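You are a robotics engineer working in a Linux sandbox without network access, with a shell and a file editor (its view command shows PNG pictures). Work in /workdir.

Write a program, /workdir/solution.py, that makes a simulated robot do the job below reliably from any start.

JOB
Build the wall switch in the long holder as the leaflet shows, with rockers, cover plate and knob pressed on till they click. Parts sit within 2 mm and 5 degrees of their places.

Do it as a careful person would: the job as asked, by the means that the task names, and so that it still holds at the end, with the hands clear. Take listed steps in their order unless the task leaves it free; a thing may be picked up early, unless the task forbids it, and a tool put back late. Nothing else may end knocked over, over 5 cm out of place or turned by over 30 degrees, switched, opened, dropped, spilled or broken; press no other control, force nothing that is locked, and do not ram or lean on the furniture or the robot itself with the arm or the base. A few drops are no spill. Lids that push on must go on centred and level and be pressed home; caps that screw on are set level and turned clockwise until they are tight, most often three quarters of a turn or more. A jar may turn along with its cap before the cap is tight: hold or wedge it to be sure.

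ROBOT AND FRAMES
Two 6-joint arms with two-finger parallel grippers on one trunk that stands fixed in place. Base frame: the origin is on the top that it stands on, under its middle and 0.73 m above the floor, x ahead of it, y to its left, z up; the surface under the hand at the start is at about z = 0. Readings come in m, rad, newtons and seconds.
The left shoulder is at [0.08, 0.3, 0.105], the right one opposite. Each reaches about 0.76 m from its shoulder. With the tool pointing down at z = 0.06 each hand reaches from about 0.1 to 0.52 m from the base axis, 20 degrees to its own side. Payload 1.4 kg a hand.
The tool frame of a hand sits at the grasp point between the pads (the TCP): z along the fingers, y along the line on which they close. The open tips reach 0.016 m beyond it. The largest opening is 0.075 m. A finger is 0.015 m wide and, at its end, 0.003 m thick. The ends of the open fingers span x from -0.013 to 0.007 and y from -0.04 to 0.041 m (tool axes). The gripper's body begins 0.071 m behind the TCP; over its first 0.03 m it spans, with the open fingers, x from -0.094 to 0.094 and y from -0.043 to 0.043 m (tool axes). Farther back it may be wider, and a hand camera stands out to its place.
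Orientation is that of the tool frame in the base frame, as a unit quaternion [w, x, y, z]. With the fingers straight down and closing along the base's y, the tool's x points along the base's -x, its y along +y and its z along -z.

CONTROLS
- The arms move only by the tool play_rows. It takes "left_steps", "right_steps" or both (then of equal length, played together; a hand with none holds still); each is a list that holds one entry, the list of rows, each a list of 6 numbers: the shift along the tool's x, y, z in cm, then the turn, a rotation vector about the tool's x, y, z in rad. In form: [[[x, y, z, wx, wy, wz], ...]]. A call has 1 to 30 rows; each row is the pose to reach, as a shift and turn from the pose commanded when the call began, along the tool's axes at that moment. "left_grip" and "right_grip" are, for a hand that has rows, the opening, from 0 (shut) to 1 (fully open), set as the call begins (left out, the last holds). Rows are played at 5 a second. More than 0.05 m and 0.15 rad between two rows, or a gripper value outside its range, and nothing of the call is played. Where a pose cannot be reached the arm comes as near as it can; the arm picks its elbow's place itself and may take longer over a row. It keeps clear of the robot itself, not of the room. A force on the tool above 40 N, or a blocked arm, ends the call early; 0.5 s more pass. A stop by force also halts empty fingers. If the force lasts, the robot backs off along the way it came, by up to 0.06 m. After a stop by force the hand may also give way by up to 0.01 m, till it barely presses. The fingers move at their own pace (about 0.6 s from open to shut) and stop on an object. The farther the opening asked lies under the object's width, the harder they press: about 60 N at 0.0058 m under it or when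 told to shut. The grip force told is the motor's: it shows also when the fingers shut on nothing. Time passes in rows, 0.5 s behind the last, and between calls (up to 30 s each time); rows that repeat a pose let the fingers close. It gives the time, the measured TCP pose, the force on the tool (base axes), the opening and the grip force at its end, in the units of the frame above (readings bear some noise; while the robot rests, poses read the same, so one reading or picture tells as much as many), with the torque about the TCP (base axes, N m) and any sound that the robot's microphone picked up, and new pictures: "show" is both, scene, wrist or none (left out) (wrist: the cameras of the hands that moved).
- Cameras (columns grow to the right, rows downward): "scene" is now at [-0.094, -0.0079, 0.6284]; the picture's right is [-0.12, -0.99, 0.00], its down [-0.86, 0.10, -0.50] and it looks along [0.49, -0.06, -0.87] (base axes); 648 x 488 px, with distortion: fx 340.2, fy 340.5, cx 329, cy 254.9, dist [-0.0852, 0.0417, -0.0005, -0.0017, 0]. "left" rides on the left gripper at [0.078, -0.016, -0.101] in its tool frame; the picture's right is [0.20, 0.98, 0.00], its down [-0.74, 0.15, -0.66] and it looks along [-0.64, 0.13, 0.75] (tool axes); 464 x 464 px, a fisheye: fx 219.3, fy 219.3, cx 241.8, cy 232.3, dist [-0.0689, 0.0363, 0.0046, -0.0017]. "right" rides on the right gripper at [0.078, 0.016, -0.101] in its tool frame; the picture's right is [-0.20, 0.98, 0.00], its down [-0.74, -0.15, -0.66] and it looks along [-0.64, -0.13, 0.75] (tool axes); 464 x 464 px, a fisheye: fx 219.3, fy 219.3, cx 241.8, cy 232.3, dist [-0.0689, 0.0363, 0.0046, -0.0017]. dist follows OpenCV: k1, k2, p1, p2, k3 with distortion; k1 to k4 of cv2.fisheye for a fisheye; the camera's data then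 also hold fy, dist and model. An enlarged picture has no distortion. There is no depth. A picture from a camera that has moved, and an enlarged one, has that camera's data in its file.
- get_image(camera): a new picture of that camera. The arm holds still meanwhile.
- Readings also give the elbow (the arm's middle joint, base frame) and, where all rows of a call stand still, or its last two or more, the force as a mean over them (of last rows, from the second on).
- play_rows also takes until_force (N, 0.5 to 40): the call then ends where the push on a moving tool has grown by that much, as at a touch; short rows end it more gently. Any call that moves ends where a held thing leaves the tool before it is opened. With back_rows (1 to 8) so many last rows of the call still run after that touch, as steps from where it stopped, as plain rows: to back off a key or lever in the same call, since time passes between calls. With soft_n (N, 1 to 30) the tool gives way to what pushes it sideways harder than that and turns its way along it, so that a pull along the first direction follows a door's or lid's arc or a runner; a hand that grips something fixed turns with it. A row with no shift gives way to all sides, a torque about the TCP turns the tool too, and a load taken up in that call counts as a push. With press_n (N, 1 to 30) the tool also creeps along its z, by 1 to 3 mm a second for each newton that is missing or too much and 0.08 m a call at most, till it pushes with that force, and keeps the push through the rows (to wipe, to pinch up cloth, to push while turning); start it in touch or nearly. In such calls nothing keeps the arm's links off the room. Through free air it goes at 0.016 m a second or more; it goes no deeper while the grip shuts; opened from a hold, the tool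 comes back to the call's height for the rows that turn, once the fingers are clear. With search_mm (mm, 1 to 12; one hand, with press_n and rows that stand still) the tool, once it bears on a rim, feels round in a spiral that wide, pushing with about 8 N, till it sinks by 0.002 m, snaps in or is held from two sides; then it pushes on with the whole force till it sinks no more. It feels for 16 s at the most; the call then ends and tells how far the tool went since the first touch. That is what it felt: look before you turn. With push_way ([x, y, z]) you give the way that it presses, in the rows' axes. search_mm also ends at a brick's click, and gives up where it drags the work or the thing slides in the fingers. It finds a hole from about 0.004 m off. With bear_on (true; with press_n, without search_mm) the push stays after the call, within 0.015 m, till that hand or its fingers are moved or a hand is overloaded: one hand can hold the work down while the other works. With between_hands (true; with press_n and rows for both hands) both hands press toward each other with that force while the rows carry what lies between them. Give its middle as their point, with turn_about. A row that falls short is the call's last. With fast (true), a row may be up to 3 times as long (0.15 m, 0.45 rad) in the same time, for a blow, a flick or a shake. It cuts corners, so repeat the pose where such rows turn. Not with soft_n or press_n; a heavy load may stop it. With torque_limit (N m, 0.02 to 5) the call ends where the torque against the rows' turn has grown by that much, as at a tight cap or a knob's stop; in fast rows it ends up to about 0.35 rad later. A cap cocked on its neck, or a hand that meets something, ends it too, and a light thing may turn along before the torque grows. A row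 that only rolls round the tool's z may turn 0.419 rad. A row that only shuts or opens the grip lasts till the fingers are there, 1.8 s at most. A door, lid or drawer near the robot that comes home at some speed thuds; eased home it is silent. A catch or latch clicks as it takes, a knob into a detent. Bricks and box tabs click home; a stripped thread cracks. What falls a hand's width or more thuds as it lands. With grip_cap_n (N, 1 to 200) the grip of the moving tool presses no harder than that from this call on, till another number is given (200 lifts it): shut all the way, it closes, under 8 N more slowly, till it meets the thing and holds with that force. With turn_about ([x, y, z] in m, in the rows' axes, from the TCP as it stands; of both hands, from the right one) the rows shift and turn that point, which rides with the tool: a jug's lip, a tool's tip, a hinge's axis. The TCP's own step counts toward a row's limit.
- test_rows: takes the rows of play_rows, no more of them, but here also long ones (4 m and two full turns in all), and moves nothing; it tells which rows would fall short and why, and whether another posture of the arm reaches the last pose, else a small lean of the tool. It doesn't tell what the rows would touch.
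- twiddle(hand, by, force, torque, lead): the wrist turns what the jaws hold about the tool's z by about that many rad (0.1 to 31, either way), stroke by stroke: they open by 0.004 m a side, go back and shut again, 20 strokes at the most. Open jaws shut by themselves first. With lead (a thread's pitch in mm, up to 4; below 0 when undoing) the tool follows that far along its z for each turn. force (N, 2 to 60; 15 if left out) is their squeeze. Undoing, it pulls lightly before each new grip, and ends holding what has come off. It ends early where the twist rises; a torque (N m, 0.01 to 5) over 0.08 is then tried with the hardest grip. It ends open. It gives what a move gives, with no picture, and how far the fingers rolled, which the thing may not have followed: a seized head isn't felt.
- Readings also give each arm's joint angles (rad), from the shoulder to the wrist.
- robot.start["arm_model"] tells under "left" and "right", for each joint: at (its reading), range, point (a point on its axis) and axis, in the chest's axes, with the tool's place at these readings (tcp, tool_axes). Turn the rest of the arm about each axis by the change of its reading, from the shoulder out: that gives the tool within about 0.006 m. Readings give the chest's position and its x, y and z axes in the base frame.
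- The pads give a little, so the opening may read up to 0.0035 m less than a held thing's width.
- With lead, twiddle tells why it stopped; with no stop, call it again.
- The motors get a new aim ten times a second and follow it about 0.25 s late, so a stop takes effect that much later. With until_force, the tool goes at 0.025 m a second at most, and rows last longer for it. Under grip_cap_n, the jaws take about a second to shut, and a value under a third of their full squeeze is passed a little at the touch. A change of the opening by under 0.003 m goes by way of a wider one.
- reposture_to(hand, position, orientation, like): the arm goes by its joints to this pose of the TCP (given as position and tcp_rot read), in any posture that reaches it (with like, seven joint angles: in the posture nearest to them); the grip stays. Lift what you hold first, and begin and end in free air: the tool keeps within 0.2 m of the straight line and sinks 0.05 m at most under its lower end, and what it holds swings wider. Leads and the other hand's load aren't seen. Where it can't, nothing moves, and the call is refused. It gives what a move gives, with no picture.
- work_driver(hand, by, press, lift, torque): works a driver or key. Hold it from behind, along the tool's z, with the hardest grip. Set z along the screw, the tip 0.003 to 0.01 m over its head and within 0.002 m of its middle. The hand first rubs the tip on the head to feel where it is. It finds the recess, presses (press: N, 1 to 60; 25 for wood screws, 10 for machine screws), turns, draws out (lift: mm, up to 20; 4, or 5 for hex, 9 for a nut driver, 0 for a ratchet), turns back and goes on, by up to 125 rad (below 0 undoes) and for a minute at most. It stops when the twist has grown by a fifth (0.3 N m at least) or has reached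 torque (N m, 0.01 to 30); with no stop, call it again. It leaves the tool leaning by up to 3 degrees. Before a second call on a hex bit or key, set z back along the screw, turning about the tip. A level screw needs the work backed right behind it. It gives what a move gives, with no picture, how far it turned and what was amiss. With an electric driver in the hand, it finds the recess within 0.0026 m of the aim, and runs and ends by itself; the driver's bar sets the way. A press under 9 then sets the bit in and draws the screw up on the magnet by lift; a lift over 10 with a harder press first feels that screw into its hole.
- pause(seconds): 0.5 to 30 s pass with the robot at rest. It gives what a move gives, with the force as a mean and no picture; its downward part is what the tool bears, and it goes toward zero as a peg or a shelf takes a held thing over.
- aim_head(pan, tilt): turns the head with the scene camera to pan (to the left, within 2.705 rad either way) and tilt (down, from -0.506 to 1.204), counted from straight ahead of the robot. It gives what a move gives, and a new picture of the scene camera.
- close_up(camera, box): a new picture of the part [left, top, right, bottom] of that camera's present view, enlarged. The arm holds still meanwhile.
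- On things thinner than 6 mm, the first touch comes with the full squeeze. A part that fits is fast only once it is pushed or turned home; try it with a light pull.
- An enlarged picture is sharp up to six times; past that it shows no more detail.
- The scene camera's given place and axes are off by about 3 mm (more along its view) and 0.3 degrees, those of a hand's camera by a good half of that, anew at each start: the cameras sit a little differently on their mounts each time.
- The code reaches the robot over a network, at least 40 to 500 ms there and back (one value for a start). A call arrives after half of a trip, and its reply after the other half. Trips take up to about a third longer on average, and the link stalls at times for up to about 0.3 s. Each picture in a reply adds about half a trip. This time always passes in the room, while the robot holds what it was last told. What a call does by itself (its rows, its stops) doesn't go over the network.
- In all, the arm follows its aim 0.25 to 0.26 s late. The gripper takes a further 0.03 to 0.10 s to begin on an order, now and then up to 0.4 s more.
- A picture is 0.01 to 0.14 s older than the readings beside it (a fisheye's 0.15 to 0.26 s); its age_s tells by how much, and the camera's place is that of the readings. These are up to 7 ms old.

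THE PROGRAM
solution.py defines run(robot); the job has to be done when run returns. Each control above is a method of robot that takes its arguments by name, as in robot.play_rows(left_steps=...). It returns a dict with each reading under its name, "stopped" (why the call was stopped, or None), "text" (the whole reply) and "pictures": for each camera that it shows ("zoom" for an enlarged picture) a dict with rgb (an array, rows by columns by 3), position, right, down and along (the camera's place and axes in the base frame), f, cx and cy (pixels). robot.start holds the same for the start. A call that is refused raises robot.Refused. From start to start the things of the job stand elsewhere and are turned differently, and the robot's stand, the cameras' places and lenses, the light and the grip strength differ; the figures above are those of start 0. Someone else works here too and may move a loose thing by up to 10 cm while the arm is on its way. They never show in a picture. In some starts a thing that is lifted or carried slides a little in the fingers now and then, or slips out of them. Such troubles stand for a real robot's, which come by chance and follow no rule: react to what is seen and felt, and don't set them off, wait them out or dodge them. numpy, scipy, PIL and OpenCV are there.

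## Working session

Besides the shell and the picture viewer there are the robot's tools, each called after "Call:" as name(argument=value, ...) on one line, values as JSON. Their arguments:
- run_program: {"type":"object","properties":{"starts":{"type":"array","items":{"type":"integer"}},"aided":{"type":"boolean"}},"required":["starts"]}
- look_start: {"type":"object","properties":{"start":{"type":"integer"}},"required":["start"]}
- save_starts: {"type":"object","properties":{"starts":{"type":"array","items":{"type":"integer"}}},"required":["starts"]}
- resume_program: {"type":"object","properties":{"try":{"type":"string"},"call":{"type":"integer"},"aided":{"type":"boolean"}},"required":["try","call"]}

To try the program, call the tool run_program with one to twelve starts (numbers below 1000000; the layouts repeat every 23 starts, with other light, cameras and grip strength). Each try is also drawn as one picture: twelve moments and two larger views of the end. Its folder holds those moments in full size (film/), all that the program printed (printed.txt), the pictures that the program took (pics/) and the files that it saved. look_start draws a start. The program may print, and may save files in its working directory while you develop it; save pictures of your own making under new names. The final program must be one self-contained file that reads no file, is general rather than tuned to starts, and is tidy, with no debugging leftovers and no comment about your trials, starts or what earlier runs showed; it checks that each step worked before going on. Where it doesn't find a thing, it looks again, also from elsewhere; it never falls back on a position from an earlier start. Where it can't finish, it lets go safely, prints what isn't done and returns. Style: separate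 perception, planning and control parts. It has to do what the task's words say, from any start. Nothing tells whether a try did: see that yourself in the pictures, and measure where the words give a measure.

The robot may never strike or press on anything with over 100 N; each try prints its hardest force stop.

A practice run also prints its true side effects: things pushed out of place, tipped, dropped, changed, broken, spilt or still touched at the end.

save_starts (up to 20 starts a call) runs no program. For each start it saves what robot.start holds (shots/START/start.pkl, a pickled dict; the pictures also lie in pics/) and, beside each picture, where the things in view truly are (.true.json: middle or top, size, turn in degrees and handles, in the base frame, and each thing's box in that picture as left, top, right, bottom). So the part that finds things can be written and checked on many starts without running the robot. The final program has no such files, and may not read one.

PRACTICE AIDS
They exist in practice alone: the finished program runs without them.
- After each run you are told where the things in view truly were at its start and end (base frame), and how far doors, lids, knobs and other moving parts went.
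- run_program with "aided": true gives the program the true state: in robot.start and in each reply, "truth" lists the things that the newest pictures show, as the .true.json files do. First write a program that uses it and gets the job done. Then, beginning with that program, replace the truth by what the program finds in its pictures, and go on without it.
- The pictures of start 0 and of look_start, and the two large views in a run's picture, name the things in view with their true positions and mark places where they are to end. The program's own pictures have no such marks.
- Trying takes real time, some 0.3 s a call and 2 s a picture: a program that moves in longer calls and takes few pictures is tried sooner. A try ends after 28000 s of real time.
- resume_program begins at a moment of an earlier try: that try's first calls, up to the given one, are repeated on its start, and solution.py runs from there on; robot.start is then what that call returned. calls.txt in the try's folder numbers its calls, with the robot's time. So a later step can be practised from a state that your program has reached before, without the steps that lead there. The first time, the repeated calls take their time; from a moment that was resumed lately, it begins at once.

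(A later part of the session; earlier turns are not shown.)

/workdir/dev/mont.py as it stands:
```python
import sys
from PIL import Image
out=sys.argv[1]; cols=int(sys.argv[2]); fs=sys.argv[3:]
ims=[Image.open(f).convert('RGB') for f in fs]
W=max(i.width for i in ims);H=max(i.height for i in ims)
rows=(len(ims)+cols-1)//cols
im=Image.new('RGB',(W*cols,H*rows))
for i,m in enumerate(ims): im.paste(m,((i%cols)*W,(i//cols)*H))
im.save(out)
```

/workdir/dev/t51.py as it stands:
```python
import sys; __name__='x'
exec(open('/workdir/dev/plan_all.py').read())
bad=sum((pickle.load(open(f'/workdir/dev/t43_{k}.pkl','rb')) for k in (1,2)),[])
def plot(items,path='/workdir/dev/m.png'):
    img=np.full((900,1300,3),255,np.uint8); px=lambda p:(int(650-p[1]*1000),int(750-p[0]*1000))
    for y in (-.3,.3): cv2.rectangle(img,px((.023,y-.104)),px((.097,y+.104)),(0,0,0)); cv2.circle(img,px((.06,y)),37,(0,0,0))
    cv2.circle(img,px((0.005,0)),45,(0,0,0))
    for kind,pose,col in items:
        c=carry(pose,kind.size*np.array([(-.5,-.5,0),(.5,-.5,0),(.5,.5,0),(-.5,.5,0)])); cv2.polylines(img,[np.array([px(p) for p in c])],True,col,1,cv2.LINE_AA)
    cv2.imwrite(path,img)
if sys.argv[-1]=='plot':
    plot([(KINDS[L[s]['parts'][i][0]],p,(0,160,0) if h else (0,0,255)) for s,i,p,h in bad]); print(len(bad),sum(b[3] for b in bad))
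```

```bash
cd /workdir && cat dev/build.py dev/hooks.py dev/st.py dev/ed.py; cat src/40_detect.py
```

```text
"""python build.py [final|debug] -> solution.py"""
import glob,sys
parts=[open(f).read().strip('\n') for f in sorted(glob.glob('/workdir/src/*.py'))]
text='\n\n\n'.join(parts)+'\n'
mode=sys.argv[1] if len(sys.argv)>1 else 'debug'
if mode!='final':
    text+=f'\n\nimport sys; sys.path.insert(0,"/workdir/dev")\nexec(compile(open("/workdir/dev/hooks.py").read(),"hooks.py","exec"))\nOPT={dict(a.split("=",1) for a in sys.argv[2:])!r}\n'
open('/workdir/solution.py','w').write(text); print(mode,text.count('\n'),'lines')
# debugging hooks, exec'd at the end of the program's namespace
import pickle, time, os, functools, traceback
np.set_printoptions(precision=2, suppress=True, linewidth=220)
STD=('clock','left_','right_','chest','head','left joints','right joints')
G={}
def o6(T):
    o=offset_of(T) if np.ndim(T)==2 else T; return np.r_[o[:3]*1000,o[3:]/DEG]
def log(*a): print(G['S'].n,G['S'].last['clock'],*a,file=G['log'],flush=True)
class Spy:
    def __init__(s,robot):
        s._r=robot; s.start=robot.start; s.Refused=robot.Refused; s.n=0; s.last=robot.start; s.truth={}; s.rec=open('rec.pkl','wb'); os.makedirs('dbg',exist_ok=True); s.f=open('calls.log','w')
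    def __getattr__(s,name):
        if name.startswith('__'): raise AttributeError(name)
        def call(**kw):
            try: r=getattr(s._r,name)(**kw)
            finally: s.n+=1
            if 'left_position' in r: s.last=r
            if r.get('truth'): s.truth=r['truth']
            extra=[l for l in r['text'].split('\n') if not l.startswith(STD)] if name not in('close_up','get_image') else []
            a={k:(f"{len(v[0])}x{np.round(v[0][-1],2).tolist()}" if k.endswith('steps') else np.round(v,2).tolist() if not isinstance(v,str) else v) for k,v in kw.items()}
            h='left' if 'left_steps' in kw else 'right' if 'right_steps' in kw else None
            print(s.n,s.last['clock'],name,a,(r[h+'_position'],r[h+'_wrist_force'],r[h+'_grip_width'],r[h+'_joint angles']) if h and name=='play_rows' else '',extra,file=s.f,flush=True)
            if (extra or r.get('stopped')) and name=='play_rows': log('   #',r.get('stopped') or '',' | '.join(extra)[:200])
            return r
        return call
def draw(view,shape,pose,screens,img):
    t=trace(view,shape,pose,screens)
    if len(t.index):
        for p,b in zip(t.pixels,match_edges(view,t,1.0)[1]): cv2.circle(img,(int(round(p[0]*8)),int(round(p[1]*8))),6,(0,255,0) if b>0.5 else (255,0,255),-1,cv2.LINE_AA,3)
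    return img
def dump(view): cv2.imwrite(f"dbg/{G['S'].n:03d}.jpg",cv2.putText(view.dbg.copy(),str(G['S'].n),(3,14),0,.5,(255,255,0))[...,::-1],[1,80])
def canvas(view):
    if not hasattr(view,'dbg'): view.dbg=view.rgb.copy()
    return view.dbg
NAMES={id(k.shape):k.name for k in (HOLDER,FRAME,BODY,DIMMER,SLIDER,RED_ROCKER,COVER,KNOB)}; NAMES[id(LEAFLET)]='leaflet'
_seek=seek_shape
def seek_shape(view,shape,exp,sure,reach,screens=(),*a,**k):
    f=_seek(view,shape,exp,sure,reach,screens,*a,**k); G.setdefault('sup',[]).append(round(float(f.support),2)); G['fit']=f; G['view']=view
    draw(view,shape,f.pose,screens,canvas(view)); dump(view)
    what=[(NAMES.get(id(m[0])),m[1]) for m in shape.members] if isinstance(shape,Group) else NAMES.get(id(shape),'fingers')
    pickle.dump(dict(n=G['S'].n,tag=G.get('tag'),what=what,exp=exp,sure=sure,reach=reach,screens=[(s.planes.astype('f4'),m) for s,m in screens],a=a,pose=f.pose,info=f.information,support=f.support,cam=view.pose,
        read={k:v for k,v in G['S'].last.items() if k.startswith(('left_','right_'))}),G['S'].rec); G['S'].rec.flush()
    return f
_find=find_parts
def find_parts(view,kinds,*a,**k):
    t=time.process_time(); r=_find(view,kinds,*a,**k); canvas(view)
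    for p in r: draw(view,p.kind.shape,inverse(view.pose)@p.pose,(),view.dbg)
    dump(view); log('   find',[brief(p) for p in r][:6]); return r
_tum=find_tumbled
def find_tumbled(view,kind,point,half,others,screens,*a,**k):
    t=time.process_time(); r=_tum(view,kind,point,half,others,screens,*a,**k); canvas(view); os.makedirs('tum',exist_ok=True)
    pickle.dump(dict(view={k:v for k,v in view.__dict__.items() if k not in('tone','dbg')},kind=kind.name,point=point,half=half,others=[(o.kind.name,stances(o.kind.upright).index(o.kind),o.pose) for o in others.things],screens=[(s.planes,m) for s,m in screens],truth=G['S'].truth),open(f"tum/{G['S'].n:03d}.pkl",'wb'))
    if r: draw(view,r.kind.shape,inverse(view.pose)@r.pose,(),view.dbg)
    dump(view)
    if r or view.width<500: log('   tumbled','hand' if view.width<500 else 'head',r and brief(r),r and 'merit %.0f'%r.merit,'%.0fs'%(time.process_time()-t))
    return r
def st(k): return ('','/side','/inv','/end')[stances(k.upright).index(k)]
def brief(p): return f"{p.kind.name.split()[-1] if 'rocker' not in p.kind.name else p.kind.upright.name[:3]}{st(p.kind)} {p.pose[0,3]*1000:.0f},{p.pose[1,3]*1000:.0f}{',%.0f'%(yaw_of(p.pose)/DEG) if p.kind.righted else ''}{' z%.0f t%.0f'%(p.pose[2,3]*1000,tilt_of(p.pose)/DEG) if p.perched else ''} {p.support:.2f}"
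def sups(): return G.pop('sup',[])
def hook(cls,name,after=None,before=None):
    if not hasattr(cls,name): return
    f=getattr(cls,name)
    def g(s,*a,**k):
        if before: before(s,*a,**k)
        old=G.get('tag'); G['tag']=name
        try: r=f(s,*a,**k)
        except Setback as e:
            if not getattr(e,'told',0): log('!! SETBACK in',name,':',e,sups()); e.told=1
            raise
        finally: G['tag']=old
        if after: after(s,r,*a,**k)
        return r
    setattr(cls,name,g)
def legtext(l): return 'None' if l is None else f"{l.arm.side} {brief(l.part)} turn {yaw_of(l.grasp)/DEG:.0f} lean {np.arcsin(-l.grasp[2,0])/DEG:.0f} cant {np.arcsin(l.grasp[2,1])/DEG:.0f} open {l.opening*1000:.0f} cost {l.cost:.1f}"+(f" RELAY {o6(l.spot)[[0,1,5]].round()}" if l.spot is not None else '')
class Pk(pickle.Pickler):
    def persistent_id(s,o):
        if isinstance(o,Spy): return 'spy'
        if isinstance(o,Kind): return 'Kstances(%s)[%d]'%(next(n for n,v in globals().items() if v is o.upright),stances(o.upright).index(o))
        if isinstance(o,type) and globals().get(o.__name__) is o and o.__module__==Spy.__module__: return 'K'+o.__name__
class Up(pickle.Unpickler):
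    def persistent_load(s,i): return G['S'] if i=='spy' else eval(i[1:])
def save(b):
    os.makedirs('state',exist_ok=True)
    for v in b.rig.lenses.values(): v.__dict__.pop('dbg',None)
    keep={k:(v.rgb,v.tone) for k,v in b.rig.lenses.items()}
    for v in b.rig.lenses.values(): v.rgb=v.tone=None
    r=b.rig.readings; b.rig.readings=None
    try: Pk(open(f"state/{G['S'].n}.pkl",'wb')).dump(b)
    finally:
        b.rig.readings=r
        for k,v in b.rig.lenses.items(): v.rgb,v.tone=keep[k]
def truth_of(kind,near):
    T=[t for t in G['S'].truth if t['name']==kind.name]
    return min(((t['centre'],t['yaw'],t['tilt']) for t in T),key=lambda t:np.linalg.norm(t[0]-near[:3,3]),default='')
err=lambda a:o6(a.error.offset(a.angles)).round(1)
hook(Arm,'find_fingers',lambda s,r:log('fingers',s.side,r,s.mount[:3,3]*1000,sups()))
hook(Scout,'find_holder',lambda s,r:log('holder',o6(r)[[0,1,5]]))
hook(Scout,'find_leaflet',lambda s,r,h:log('leaflet',o6(inverse(h)@r)[[0,1,5]],sups()))
hook(Scout,'scan_from_head',lambda s,r,b,*a:log('HEAD SCAN',len(b.loose),[brief(p) for p in b.loose],'missing',[k.name for k in b.missing]))
hook(Builder,'search',lambda s,r,*a:log('SEARCHED',len(s.bench.loose),'missing',[k.name for k in s.bench.missing]))
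hook(Builder,'fill',before=lambda s,seat:(log('==',s.bench.seats.index(seat),seat.kind.name),save(s)))
hook(Builder,'recover',before=lambda s:save(s))
hook(Planner,'next_leg',lambda s,r,seat:log('LEG',legtext(r),'%.1fs'%(time.process_time()-G['t'])),lambda *a:G.update(t=time.process_time()))
hook(Planner,'rest_pose',lambda s,r,a:log('rest',a.side,r[:3,3]))
hook(Builder,'wake',lambda s,r,a:G.get('sup') and log('wake',a.side,'err',err(a),sups()))
hook(Builder,'locate',lambda s,r,a,p,*_:log('  locate',sups(),'miss',o6(inverse(p.pose)@a.tool@inverse(G['leg'].grasp)).round(1),'moved',o6(inverse(G['p0'])@p.pose)[[0,1,5]].round(1),'jump',o6(inverse(G['t0'])@a.tool).round(1)),lambda s,a,p,*_:G.update(t0=a.tool,p0=p.pose))
hook(Builder,'fetch',lambda s,r,l:log('  got',round(l.arm.opening*1000,1),'hold',o6(l.grasp@l.arm.hold).round(1),'err',err(l.arm)),lambda s,l:G.update(leg=l))
hook(Builder,'watch',lambda s,r,l,seat,**k:log('  watch',G['tag'],sups(),'miss',o6(r).round(1),'hold',o6(l.grasp@l.arm.hold).round(1),'jump',o6(inverse(G['t0'])@l.arm.tool).round(1),'Fz',l.arm.reading('wrist_force')[2]),lambda s,l,seat,**k:G.update(t0=l.arm.tool))
hook(Builder,'push_home',lambda s,r,l,seat,*_:log('  PUSH',seat.kind.name,r))
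hook(Builder,'inspect',lambda s,r,a,seat:log('  CONFIRM' if r is not None else '  UNSEEN',seat.kind.name,sups(),o6(r).round(1) if r is not None else '',truth_of(seat.kind,seat.place)))
hook(Builder,'confirm')
hook(Builder,'hunt',lambda s,r,k,p:log('HUNTED',[brief(q) for q in s.bench.loose if q.kind.upright is k][-1:],'truth',[(t['centre'],t['yaw'],t['tilt']) for t in G['S'].truth if t['name']==k.name]))
hook(Planner,'parking_for',lambda s,r,a:log('  park',st(a.held),o6(r).round(),'lean %.0f'%(lean_of(r@inverse(a.hold))/DEG)))
hook(Builder,'bring',lambda s,r,a,p:log('  bring',sups(),'hold',o6(G['leg'].grasp@a.hold).round(1) if 'leg' in G else ''))
for _n in ('line_up','insert','set_down','advance','survey','finish','grab','look_around','reconsider'): hook(Builder,_n)
hook(Builder,'set_down',lambda s,r,*a:log('  set down',sups()))
def _route(s,arm,goal,margin,_r=Planner.route):
    t=time.process_time(); r=_r(s,arm,goal,margin); t=time.process_time()-t
    if r is None or t>1: log('   route',arm.side,goal[:3,3],margin,r and len(r),'%.1fs'%t)
    return r
Planner.route=_route
_run=run
def run(robot):
    G['S']=S=Spy(robot); G['log']=open('log.txt','w'); t=time.time()
    if 'state' in OPT:
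        S.n=int(os.path.basename(OPT['state'])[:-4]); old=Up(open(OPT['state'],'rb')).load(); old.rig.readings=S.start
        Builder.__init__=lambda s,r:s.__dict__.update(old.__dict__); Builder.survey=lambda s:None
    if 'patch' in OPT: exec(open(OPT['patch']).read(),globals())
    try: _run(S)
    except BaseException: log('CRASH',traceback.format_exc()); raise
    log('END real %.0f cpu %.0f'%(time.time()-t,time.process_time()))
"""load a saved state: b=state(run,n)"""
__name__='x'
exec(open('/workdir/dev/plan_all.py').read())
class Up(pickle.Unpickler):
    def persistent_load(s,i): return None if i=='spy' else eval(i[1:])
def state(run,n):
    b=Up(open(f'/workdir/runs/{run}/state/{n}.pkl','rb')).load()
    f=open(f'/workdir/runs/{run}/rec.pkl','rb')
    try:
        while True:
            r=pickle.load(f)
            if r['n']>n: break
            b.rig.readings=r['read']
    except EOFError: pass
    b.planner=Planner(b.bench,b.arms)
    return b
import glob
def sub(old,new,count=1):
    """replace text in whichever src file has it"""
    hits=[f for f in sorted(glob.glob('/workdir/src/*.py')) if old in open(f).read()]
    assert len(hits)==1,(len(hits),old[:70])
    t=open(hits[0]).read(); assert t.count(old)==count,(t.count(old),old[:70]); open(hits[0],'w').write(t.replace(old,new))
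def between(start,end,new):
    """replace from start up to (not including) end"""
    hits=[f for f in sorted(glob.glob('/workdir/src/*.py')) if start in open(f).read()]
    assert len(hits)==1,(len(hits),start)
    t=open(hits[0]).read(); assert t.count(start)==1,start; i=t.index(start); j=t.index(end,i+1) if end else len(t)
    open(hits[0],'w').write(t[:i]+new+t[j:])
@dataclass(eq=False)
class Sighting:
    """A loose part that was found."""
    kind: Kind
    pose: np.ndarray
    support: float
    merit: float = 0.0
    failed_grasps: list = field(default_factory=list)

    @property
    def middle(self):
        return carry(self.pose, self.kind.size * UP / 2)

    @property
    def perched(self):
        """Whether it lies on or leans against something."""
        return self.pose[2, 3] > 4 * MM or tilt_of(self.pose) > 2 * DEG


LYING = sureness_of(10 * MM, 2 * MM, 0.5 * DEG, 10 * DEG)


def grounded(view, seen):
    """The level pose on the bench that lies on the line of sight to a pose in the camera's axes."""
    pose, eye = view.pose @ seen, view.pose[:3, 3]
    return flat(*(eye + (pose[:3, 3] - eye) * eye[2] / (eye[2] - pose[2, 3])), yaw_of(pose))


def colour_at(view, points):
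    """The median colour at points given in the camera's axes."""
    return np.median(view.lookup(view.tone, view.pixels(points)[None])[0], axis=0) + 4


def colour_fits(view, kind, pose):
    """Whether the top of an upright part, posed in the camera's axes, has its kind's colour."""
    xs, ys = (np.outer((-1, 1), np.linspace(*kind.patch_mm[k:k + 2], 4)).ravel() for k in (0, 2))
    return kind.tint.fits(colour_at(view, carry(pose, np.array([(x, y, kind.face_mm) for x in xs for y in ys]) * MM)))


class TopView:
    """A picture redrawn as seen from straight above, in which top faces keep their outlines."""

    HEIGHT = 13 * MM

    def __init__(self, view, middle, half, cell):
        self.view, self.cell = view, cell
        ticks = np.arange(-half, half, cell)
        grid = np.stack(np.meshgrid(middle[0] + ticks, middle[1] + ticks), axis=-1)
        pixels = view.pixels(carry(inverse(view.pose), np.insert(grid, 2, self.HEIGHT, axis=2)))
        shown = view.shows(pixels)
        x, y, width, height = cv2.boundingRect(shown.astype(np.uint8))
        crop = np.s_[y:y + max(height, 2), x:x + max(width, 2)]
        self.grid, self.shown = grid[crop], shown[crop]
        per_cell = cell * view.focal[0] / np.linalg.norm(view.pose[:3, 3] - (*middle[:2], 0))
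        tone = view.lookup(cv2.GaussianBlur(view.tone, (0, 0), max(0.3, 0.45 * per_cell)), pixels[crop])
        self.matcher = Matcher(edge_field(tone, 0.8) * self.shown, 24)

    def guesses(self, kind, count, least):
        """Level poses at which a kind's top face may lie, the likeliest first."""
        eye, face = self.view.pose[:3, 3], kind.face_mm * MM
        places, directions, weights = kind.shape.seen_from(100 * UP)
        top = (weights > 0.2) & (np.abs(places[:, 2] - face) < 3.5 * MM)
        growth = (eye[2] - self.HEIGHT) / (eye[2] - face)
        yaws = [0.0] if kind.round else np.arange(0, np.pi, 2.2 * self.cell / kind.radius)
        rows, columns = self.shown.shape
        best, best_yaw = np.zeros((rows, columns), np.float32), np.zeros((rows, columns))
        for yaw in yaws:
            turn = flat(yaw=yaw)[:2, :2].T
            scores = self.matcher.scores(places[top, :2] @ turn * growth / self.cell,
                                         unit(directions[top, 1::-1] * (1, -1)) @ turn, weights[top])
            better = scores[:rows, :columns] > best
            best[better], best_yaw[better] = scores[:rows, :columns][better], yaw
        return [flat(*(eye[:2] + (self.grid[r, c] - eye[:2]) / growth), 0, best_yaw[r, c])
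                for _, r, c in peaks_of(best * self.shown, count, 3, least)]


def find_parts(view, kinds, middle, half, screens=(), least=0.7):
    """What a picture shows standing on the bench within a square; a part that suits two kinds is listed as both."""
    to_camera = inverse(view.pose)
    tops, found = {}, []
    for kind in kinds:
        cell = 2 * MM if kind.large else 0.9 * MM
        if cell not in tops:
            tops[cell] = TopView(view, middle, half, cell)
        guesses = [to_camera @ guess for guess in tops[cell].guesses(kind, 40, 0.07)]
        guesses = [guess for guess in guesses if colour_fits(view, kind, guess)][:25 if kind.large else 10]
        for guess in guesses:
            blur = max(1.5, 1.2 * cell * view.focal[0] / np.linalg.norm(guess[:3, 3]))
            fit = fit_shape(view, kind.shape, guess, LYING, screens=screens, blurs=np.geomspace(blur, 0.9, 6))
            if fit.support > least and fit.share > 0.75 and colour_fits(view, kind, fit.pose):
                found.append(Sighting(kind, grounded(view, fit.pose), fit.support * fit.share ** 0.3))
    return [part for kind in kinds for part in distinct(other for other in found if other.kind is kind)]


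def overlap(first, second):
    """Whether two sightings claim the same spot."""
    return any((np.abs(carry(inverse(a.pose), b.pose[:3, 3])[:2]) < a.kind.size[:2] / 2 + 3 * MM).all()
               for a, b in ((first, second), (second, first)))


def same_spot(first, second):
    return apart(first.pose, second.pose) < 10 * MM


def merit_of(sighting):
    return sighting.merit


def distinct(sightings, worth=lambda sighting: sighting.support + 4 * sighting.kind.upright.radius):
    """Of sightings that claim the same spot, keeps the best; the best come first."""
    kept = []
    for sighting in sorted(sightings, key=worth, reverse=True):
        if not any(overlap(sighting, other) for other in kept):
            kept.append(sighting)
    return kept
```

```bash
cd /workdir && export OMP_NUM_THREADS=1 OPENBLAS_NUM_THREADS=1 && python dev/t51.py plot && python - <<'E'
import cv2,numpy as np
a=cv2.imread('/workdir/dev/m.png')[450:900]
b=cv2.imread('/workdir/runs/026_start92/film.png'); print(b.shape)
E
ls runs/026_start92/ runs/026_start92/film | head -40
```

```text
72 1
(1000, 1280, 3)
runs/026_start92/:
calls.log
calls.txt
dbg
film
film.png
log.txt
pics
printed.txt
rec.pkl
solution.py
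state
tum

runs/026_start92/film:
00_0s.png
01_42s.png
02_87s.png
03_123s.png
04_174s.png
05_233s.png
06_369s.png
07_515s.png
08_658s.png
09_771s.png
10_905s.png
11_1015s.png
```

View /workdir/dev/m.png

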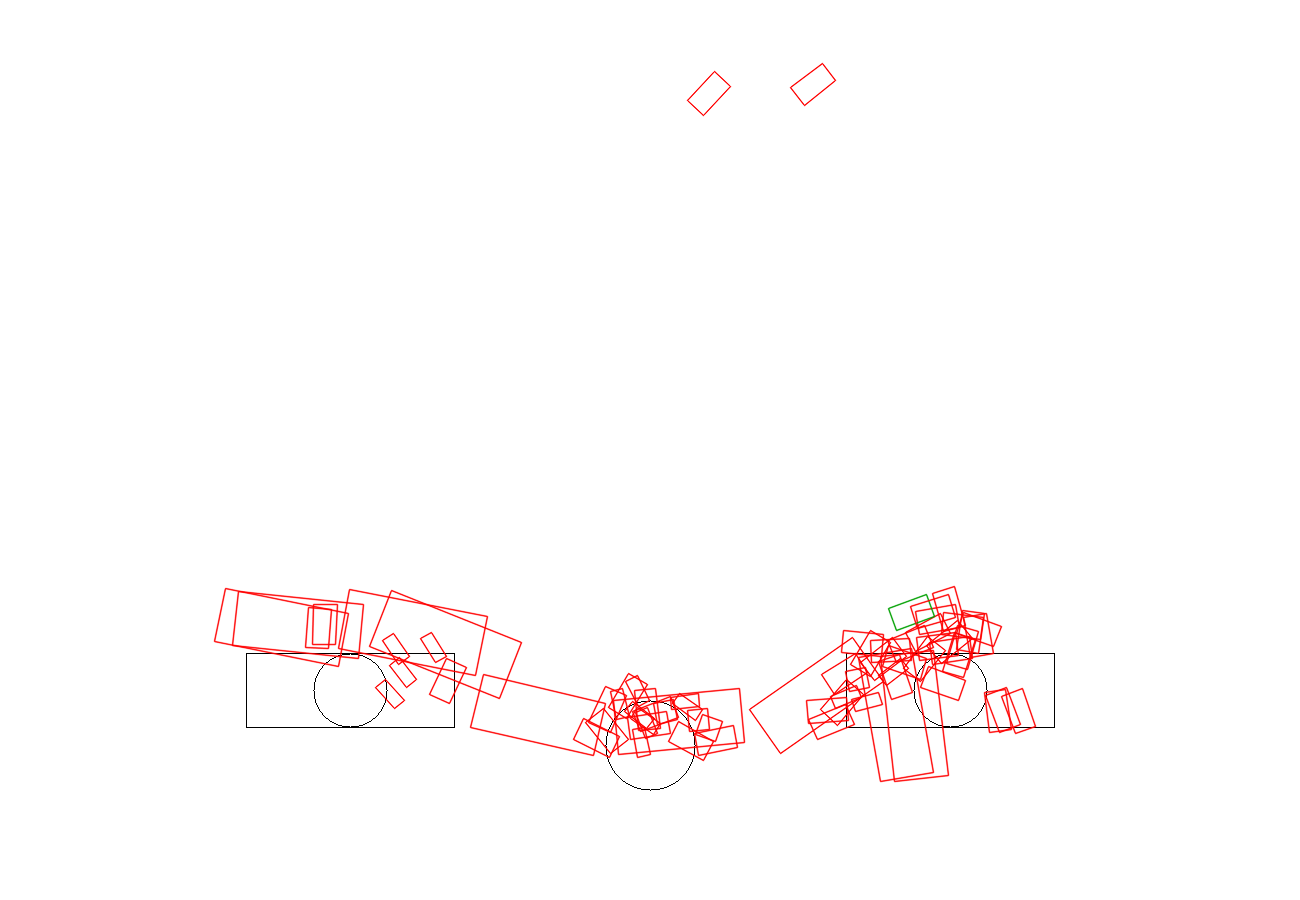

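View /workdir/runs/026_start92/film.png

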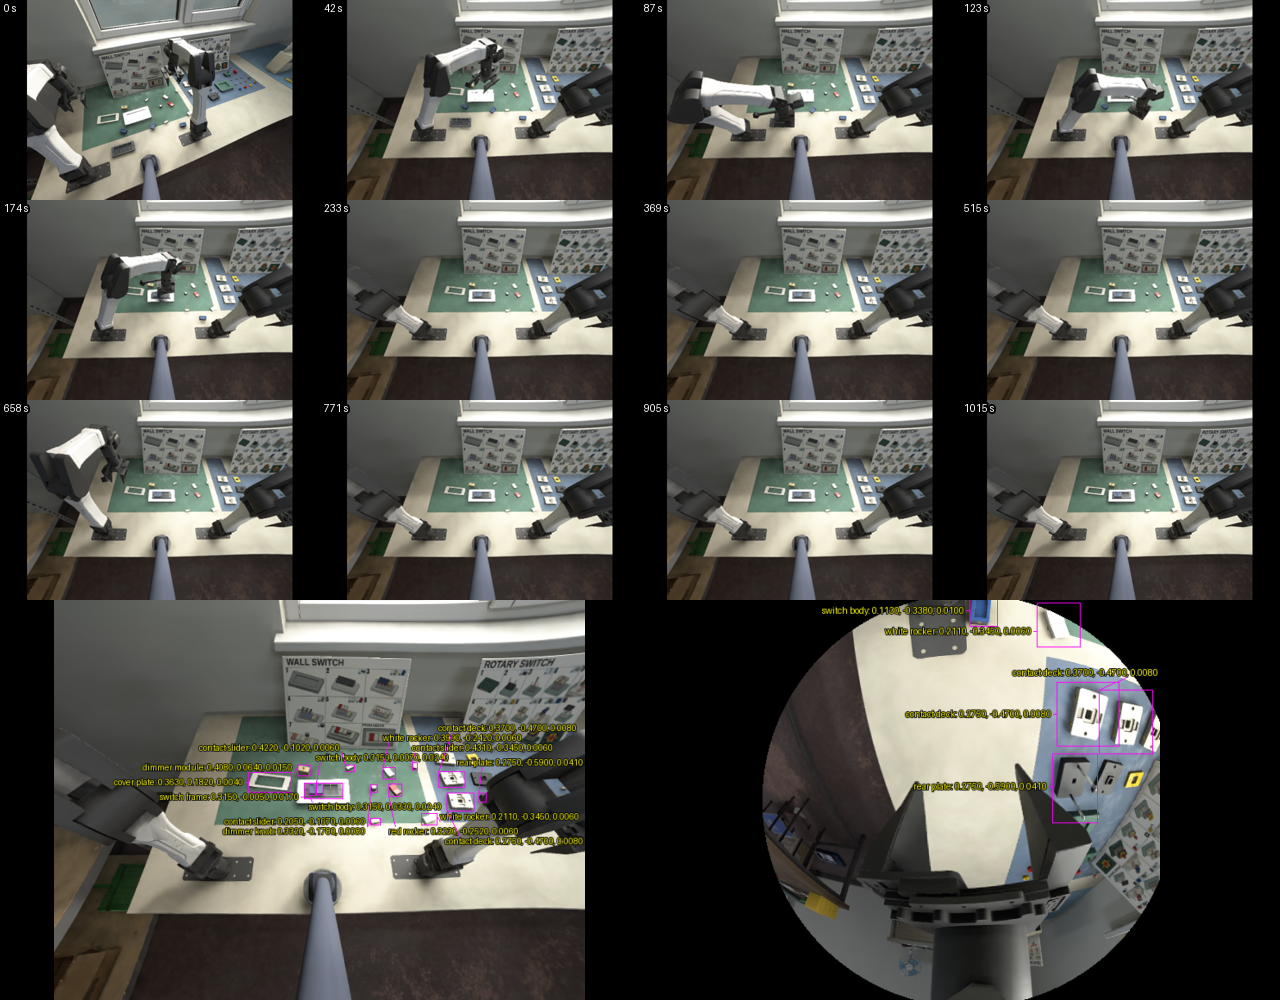

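```bash
cd /workdir && cat dev/lib.py | head -30; cat src/45_estimate.py; grep -h "moved\|Someone\|someone" runs/018_start54/printed.txt runs/023_start62/printed.txt | head; grep -n "LEG\|find \[" runs/023_start62/log.txt | sed -n 1,200p | awk 'length<200' | grep "55,2\|5[0-9],2[45]" | head -5; grep -n "12[0-9],-33" runs/018_start54/log.txt | head -3
```

```text
"""loads src/*.py into one namespace, plus drawing helpers"""
import glob,pickle,json,sys,time
for _f in sorted(glob.glob('/workdir/src/*.py')):
    exec(compile(open(_f).read(),_f,'exec'))
from show import mont
np.set_printoptions(precision=2, suppress=True, linewidth=200)
def draw(view,shape,pose,screens=(),img=None,col=None,up=1):
    if img is None: img=cv2.resize(view.rgb,None,fx=up,fy=up,interpolation=cv2.INTER_CUBIC)
    t=trace(view,shape,pose,screens)
    if len(t.index)==0: return img
    m,b=match_edges(view,t,1.0)
    for p,bb in zip(t.pixels,b):
        c=col or ((0,255,0) if bb>0.5 else (255,0,255))
        q=(p+0.5)*up-0.5
        cv2.circle(img,(int(round(q[0]*8)),int(round(q[1]*8))),7,c,-1,cv2.LINE_AA,3)
    return img
def label(img,s):
    cv2.putText(img,s,(3,14),0,0.5,(0,0,0),3); cv2.putText(img,s,(3,14),0,0.5,(255,255,0)); return img
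def o6(T): 
    o=offset_of(T); return np.r_[o[:3]*1000,o[3:]/DEG]
def rpose(r,h):
    w,x,y,z=r[h+"_tcp_rot"]; return rigid(Rotation.from_quat([x,y,z,w]).as_matrix(),r[h+"_position"])
def transfer(pose):
    """The matrix that restates six small offsets, given in a pose's axes, in the axes it is given in."""
    turn = pose[:3, :3]
    return np.block([[turn, np.cross(pose[:3, 3], turn.T).T], [np.zeros((3, 3)), turn]])


def spread_of(shift, height, tilt, yaw):
    """The covariance of a pose with these spreads."""
    return np.diag(np.array([shift, shift, height, tilt, tilt, yaw]) ** 2)


class ReadingError:
    """A Kalman filter for how far a hand truly lies from where its motors read it.

    Each joint has a lasting offset, one that changes with the posture and one that changes
    with every move; a last shift stands for the scene camera's own error.
    """

    SPREADS = np.concatenate([[0.02, 0.02, 0.03, 0.05, 0.05, 0.05], [0.005, 0.006, 0.008, 0.012, 0.012, 0.012],
                              [0.001, 0.001, 0.001, 0.003, 0.003, 0.004], [0.003, 0.003, 0.002]])
    TRAVELS = np.repeat([np.inf, 1.5, 0.02, np.inf], [6, 6, 6, 3])

    def __init__(self, linkage, angles):
        self.linkage, self.angles = linkage, angles
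        self.state = np.zeros(len(self.SPREADS))
        self.covariance = np.diag(self.SPREADS ** 2)
        shift = self.effect(angles)[:3]
        gain = self.covariance @ shift.T @ np.linalg.inv(shift @ self.covariance @ shift.T + np.eye(3) * 0.007 ** 2)
        self.covariance -= gain @ shift @ self.covariance

    def effect(self, angles):
        rates = self.linkage.rates(angles)
        tool = self.linkage.forward(angles)[0]
        return np.hstack([rates, rates, rates, np.vstack([tool[:3, :3].T, np.zeros((3, 3))])])

    def offset(self, angles):
        """The true tool pose's offset from the read one."""
        return self.effect(angles) @ (self.state * self.fading(angles))

    def as_read(self, tool):
        """What the motors will read when the tool truly has this pose."""
        angles = self.linkage.angles_for(nudged(tool, -self.offset(self.angles)))
        return tool @ inverse(nudged(np.eye(4), self.offset(self.angles if angles is None else angles)))

    def fading(self, angles):
        return np.exp(-np.linalg.norm(angles - self.angles) / self.TRAVELS)

    def follow(self, angles):
        fading = self.fading(angles) * np.exp(-0.003 / self.TRAVELS)
        self.state *= fading
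        self.covariance = self.covariance * np.outer(fading, fading) + np.diag(self.SPREADS ** 2 * (1 - fading ** 2))
        self.angles = angles

    def loosen(self):
        """Allows for the give of the joints under a push."""
        self.covariance += np.diag((4 * self.SPREADS * (self.TRAVELS < 0.1)) ** 2)

    def spread_at(self, tool_in_thing):
        """How unsure the hand's pose makes a thing's seen pose, in the thing's axes."""
        effect = transfer(tool_in_thing) @ self.effect(self.angles)
        return effect @ self.covariance @ effect.T

    def correct(self, tool_in_thing, surprise, before, after):
        """Takes in that a thing was seen off by a surprise, whose spread fell from before to after."""
        gain = self.covariance @ (transfer(tool_in_thing) @ self.effect(self.angles)).T @ np.linalg.inv(before)
        self.state -= gain @ surprise
        self.covariance -= gain @ (before - after) @ gain.T
109:170 307.5    find ['body 56,253 0.77']
119:179 314.7    find ['body 53,251 0.95']
139:196 327.2    find ['body 53,251 0.94']
126:188 284.6    find ['slider 121,-332 0.84']
169:244 358.3 HEAD SCAN 6 ['plate 142,169 0.96', 'whi 486,-276 0.96', 'whi 416,-34 0.94', 'red 374,30 0.94', 'knob 408,-265 0.91', 'slider 121,-332 0.84'] missing []
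188:258 366.7 HEAD SCAN 6 ['plate 142,169 0.95', 'whi 486,-276 0.94', 'red 374,30 0.93', 'whi 416,-34 0.92', 'knob 408,-265 0.92', 'slider 121,-332 0.84'] missing []
```

```bash
cd /workdir && export OMP_NUM_THREADS=1 OPENBLAS_NUM_THREADS=1 && python dev/mont.py dev/m.png 3 runs/023_start62/dbg/179.jpg runs/023_start62/dbg/196.jpg runs/018_start54/dbg/188.jpg; ls runs/023_start62/state runs/018_start54/state runs/026_start92/state runs/026_start100/state
```

```text
runs/018_start54/state:
160.pkl
179.pkl
188.pkl
207.pkl
228.pkl
244.pkl
258.pkl
272.pkl
28.pkl
286.pkl
300.pkl
314.pkl
328.pkl
342.pkl
356.pkl
370.pkl
384.pkl
398.pkl
412.pkl
426.pkl
58.pkl
75.pkl
94.pkl

runs/023_start62/state:
102.pkl
124.pkl
140.pkl
164.pkl
170.pkl
205.pkl
41.pkl
45.pkl
82.pkl

runs/026_start100/state:
28.pkl
37.pkl
53.pkl
84.pkl

runs/026_start92/state:
105.pkl
118.pkl
40.pkl
433.pkl
61.pkl
84.pkl
```

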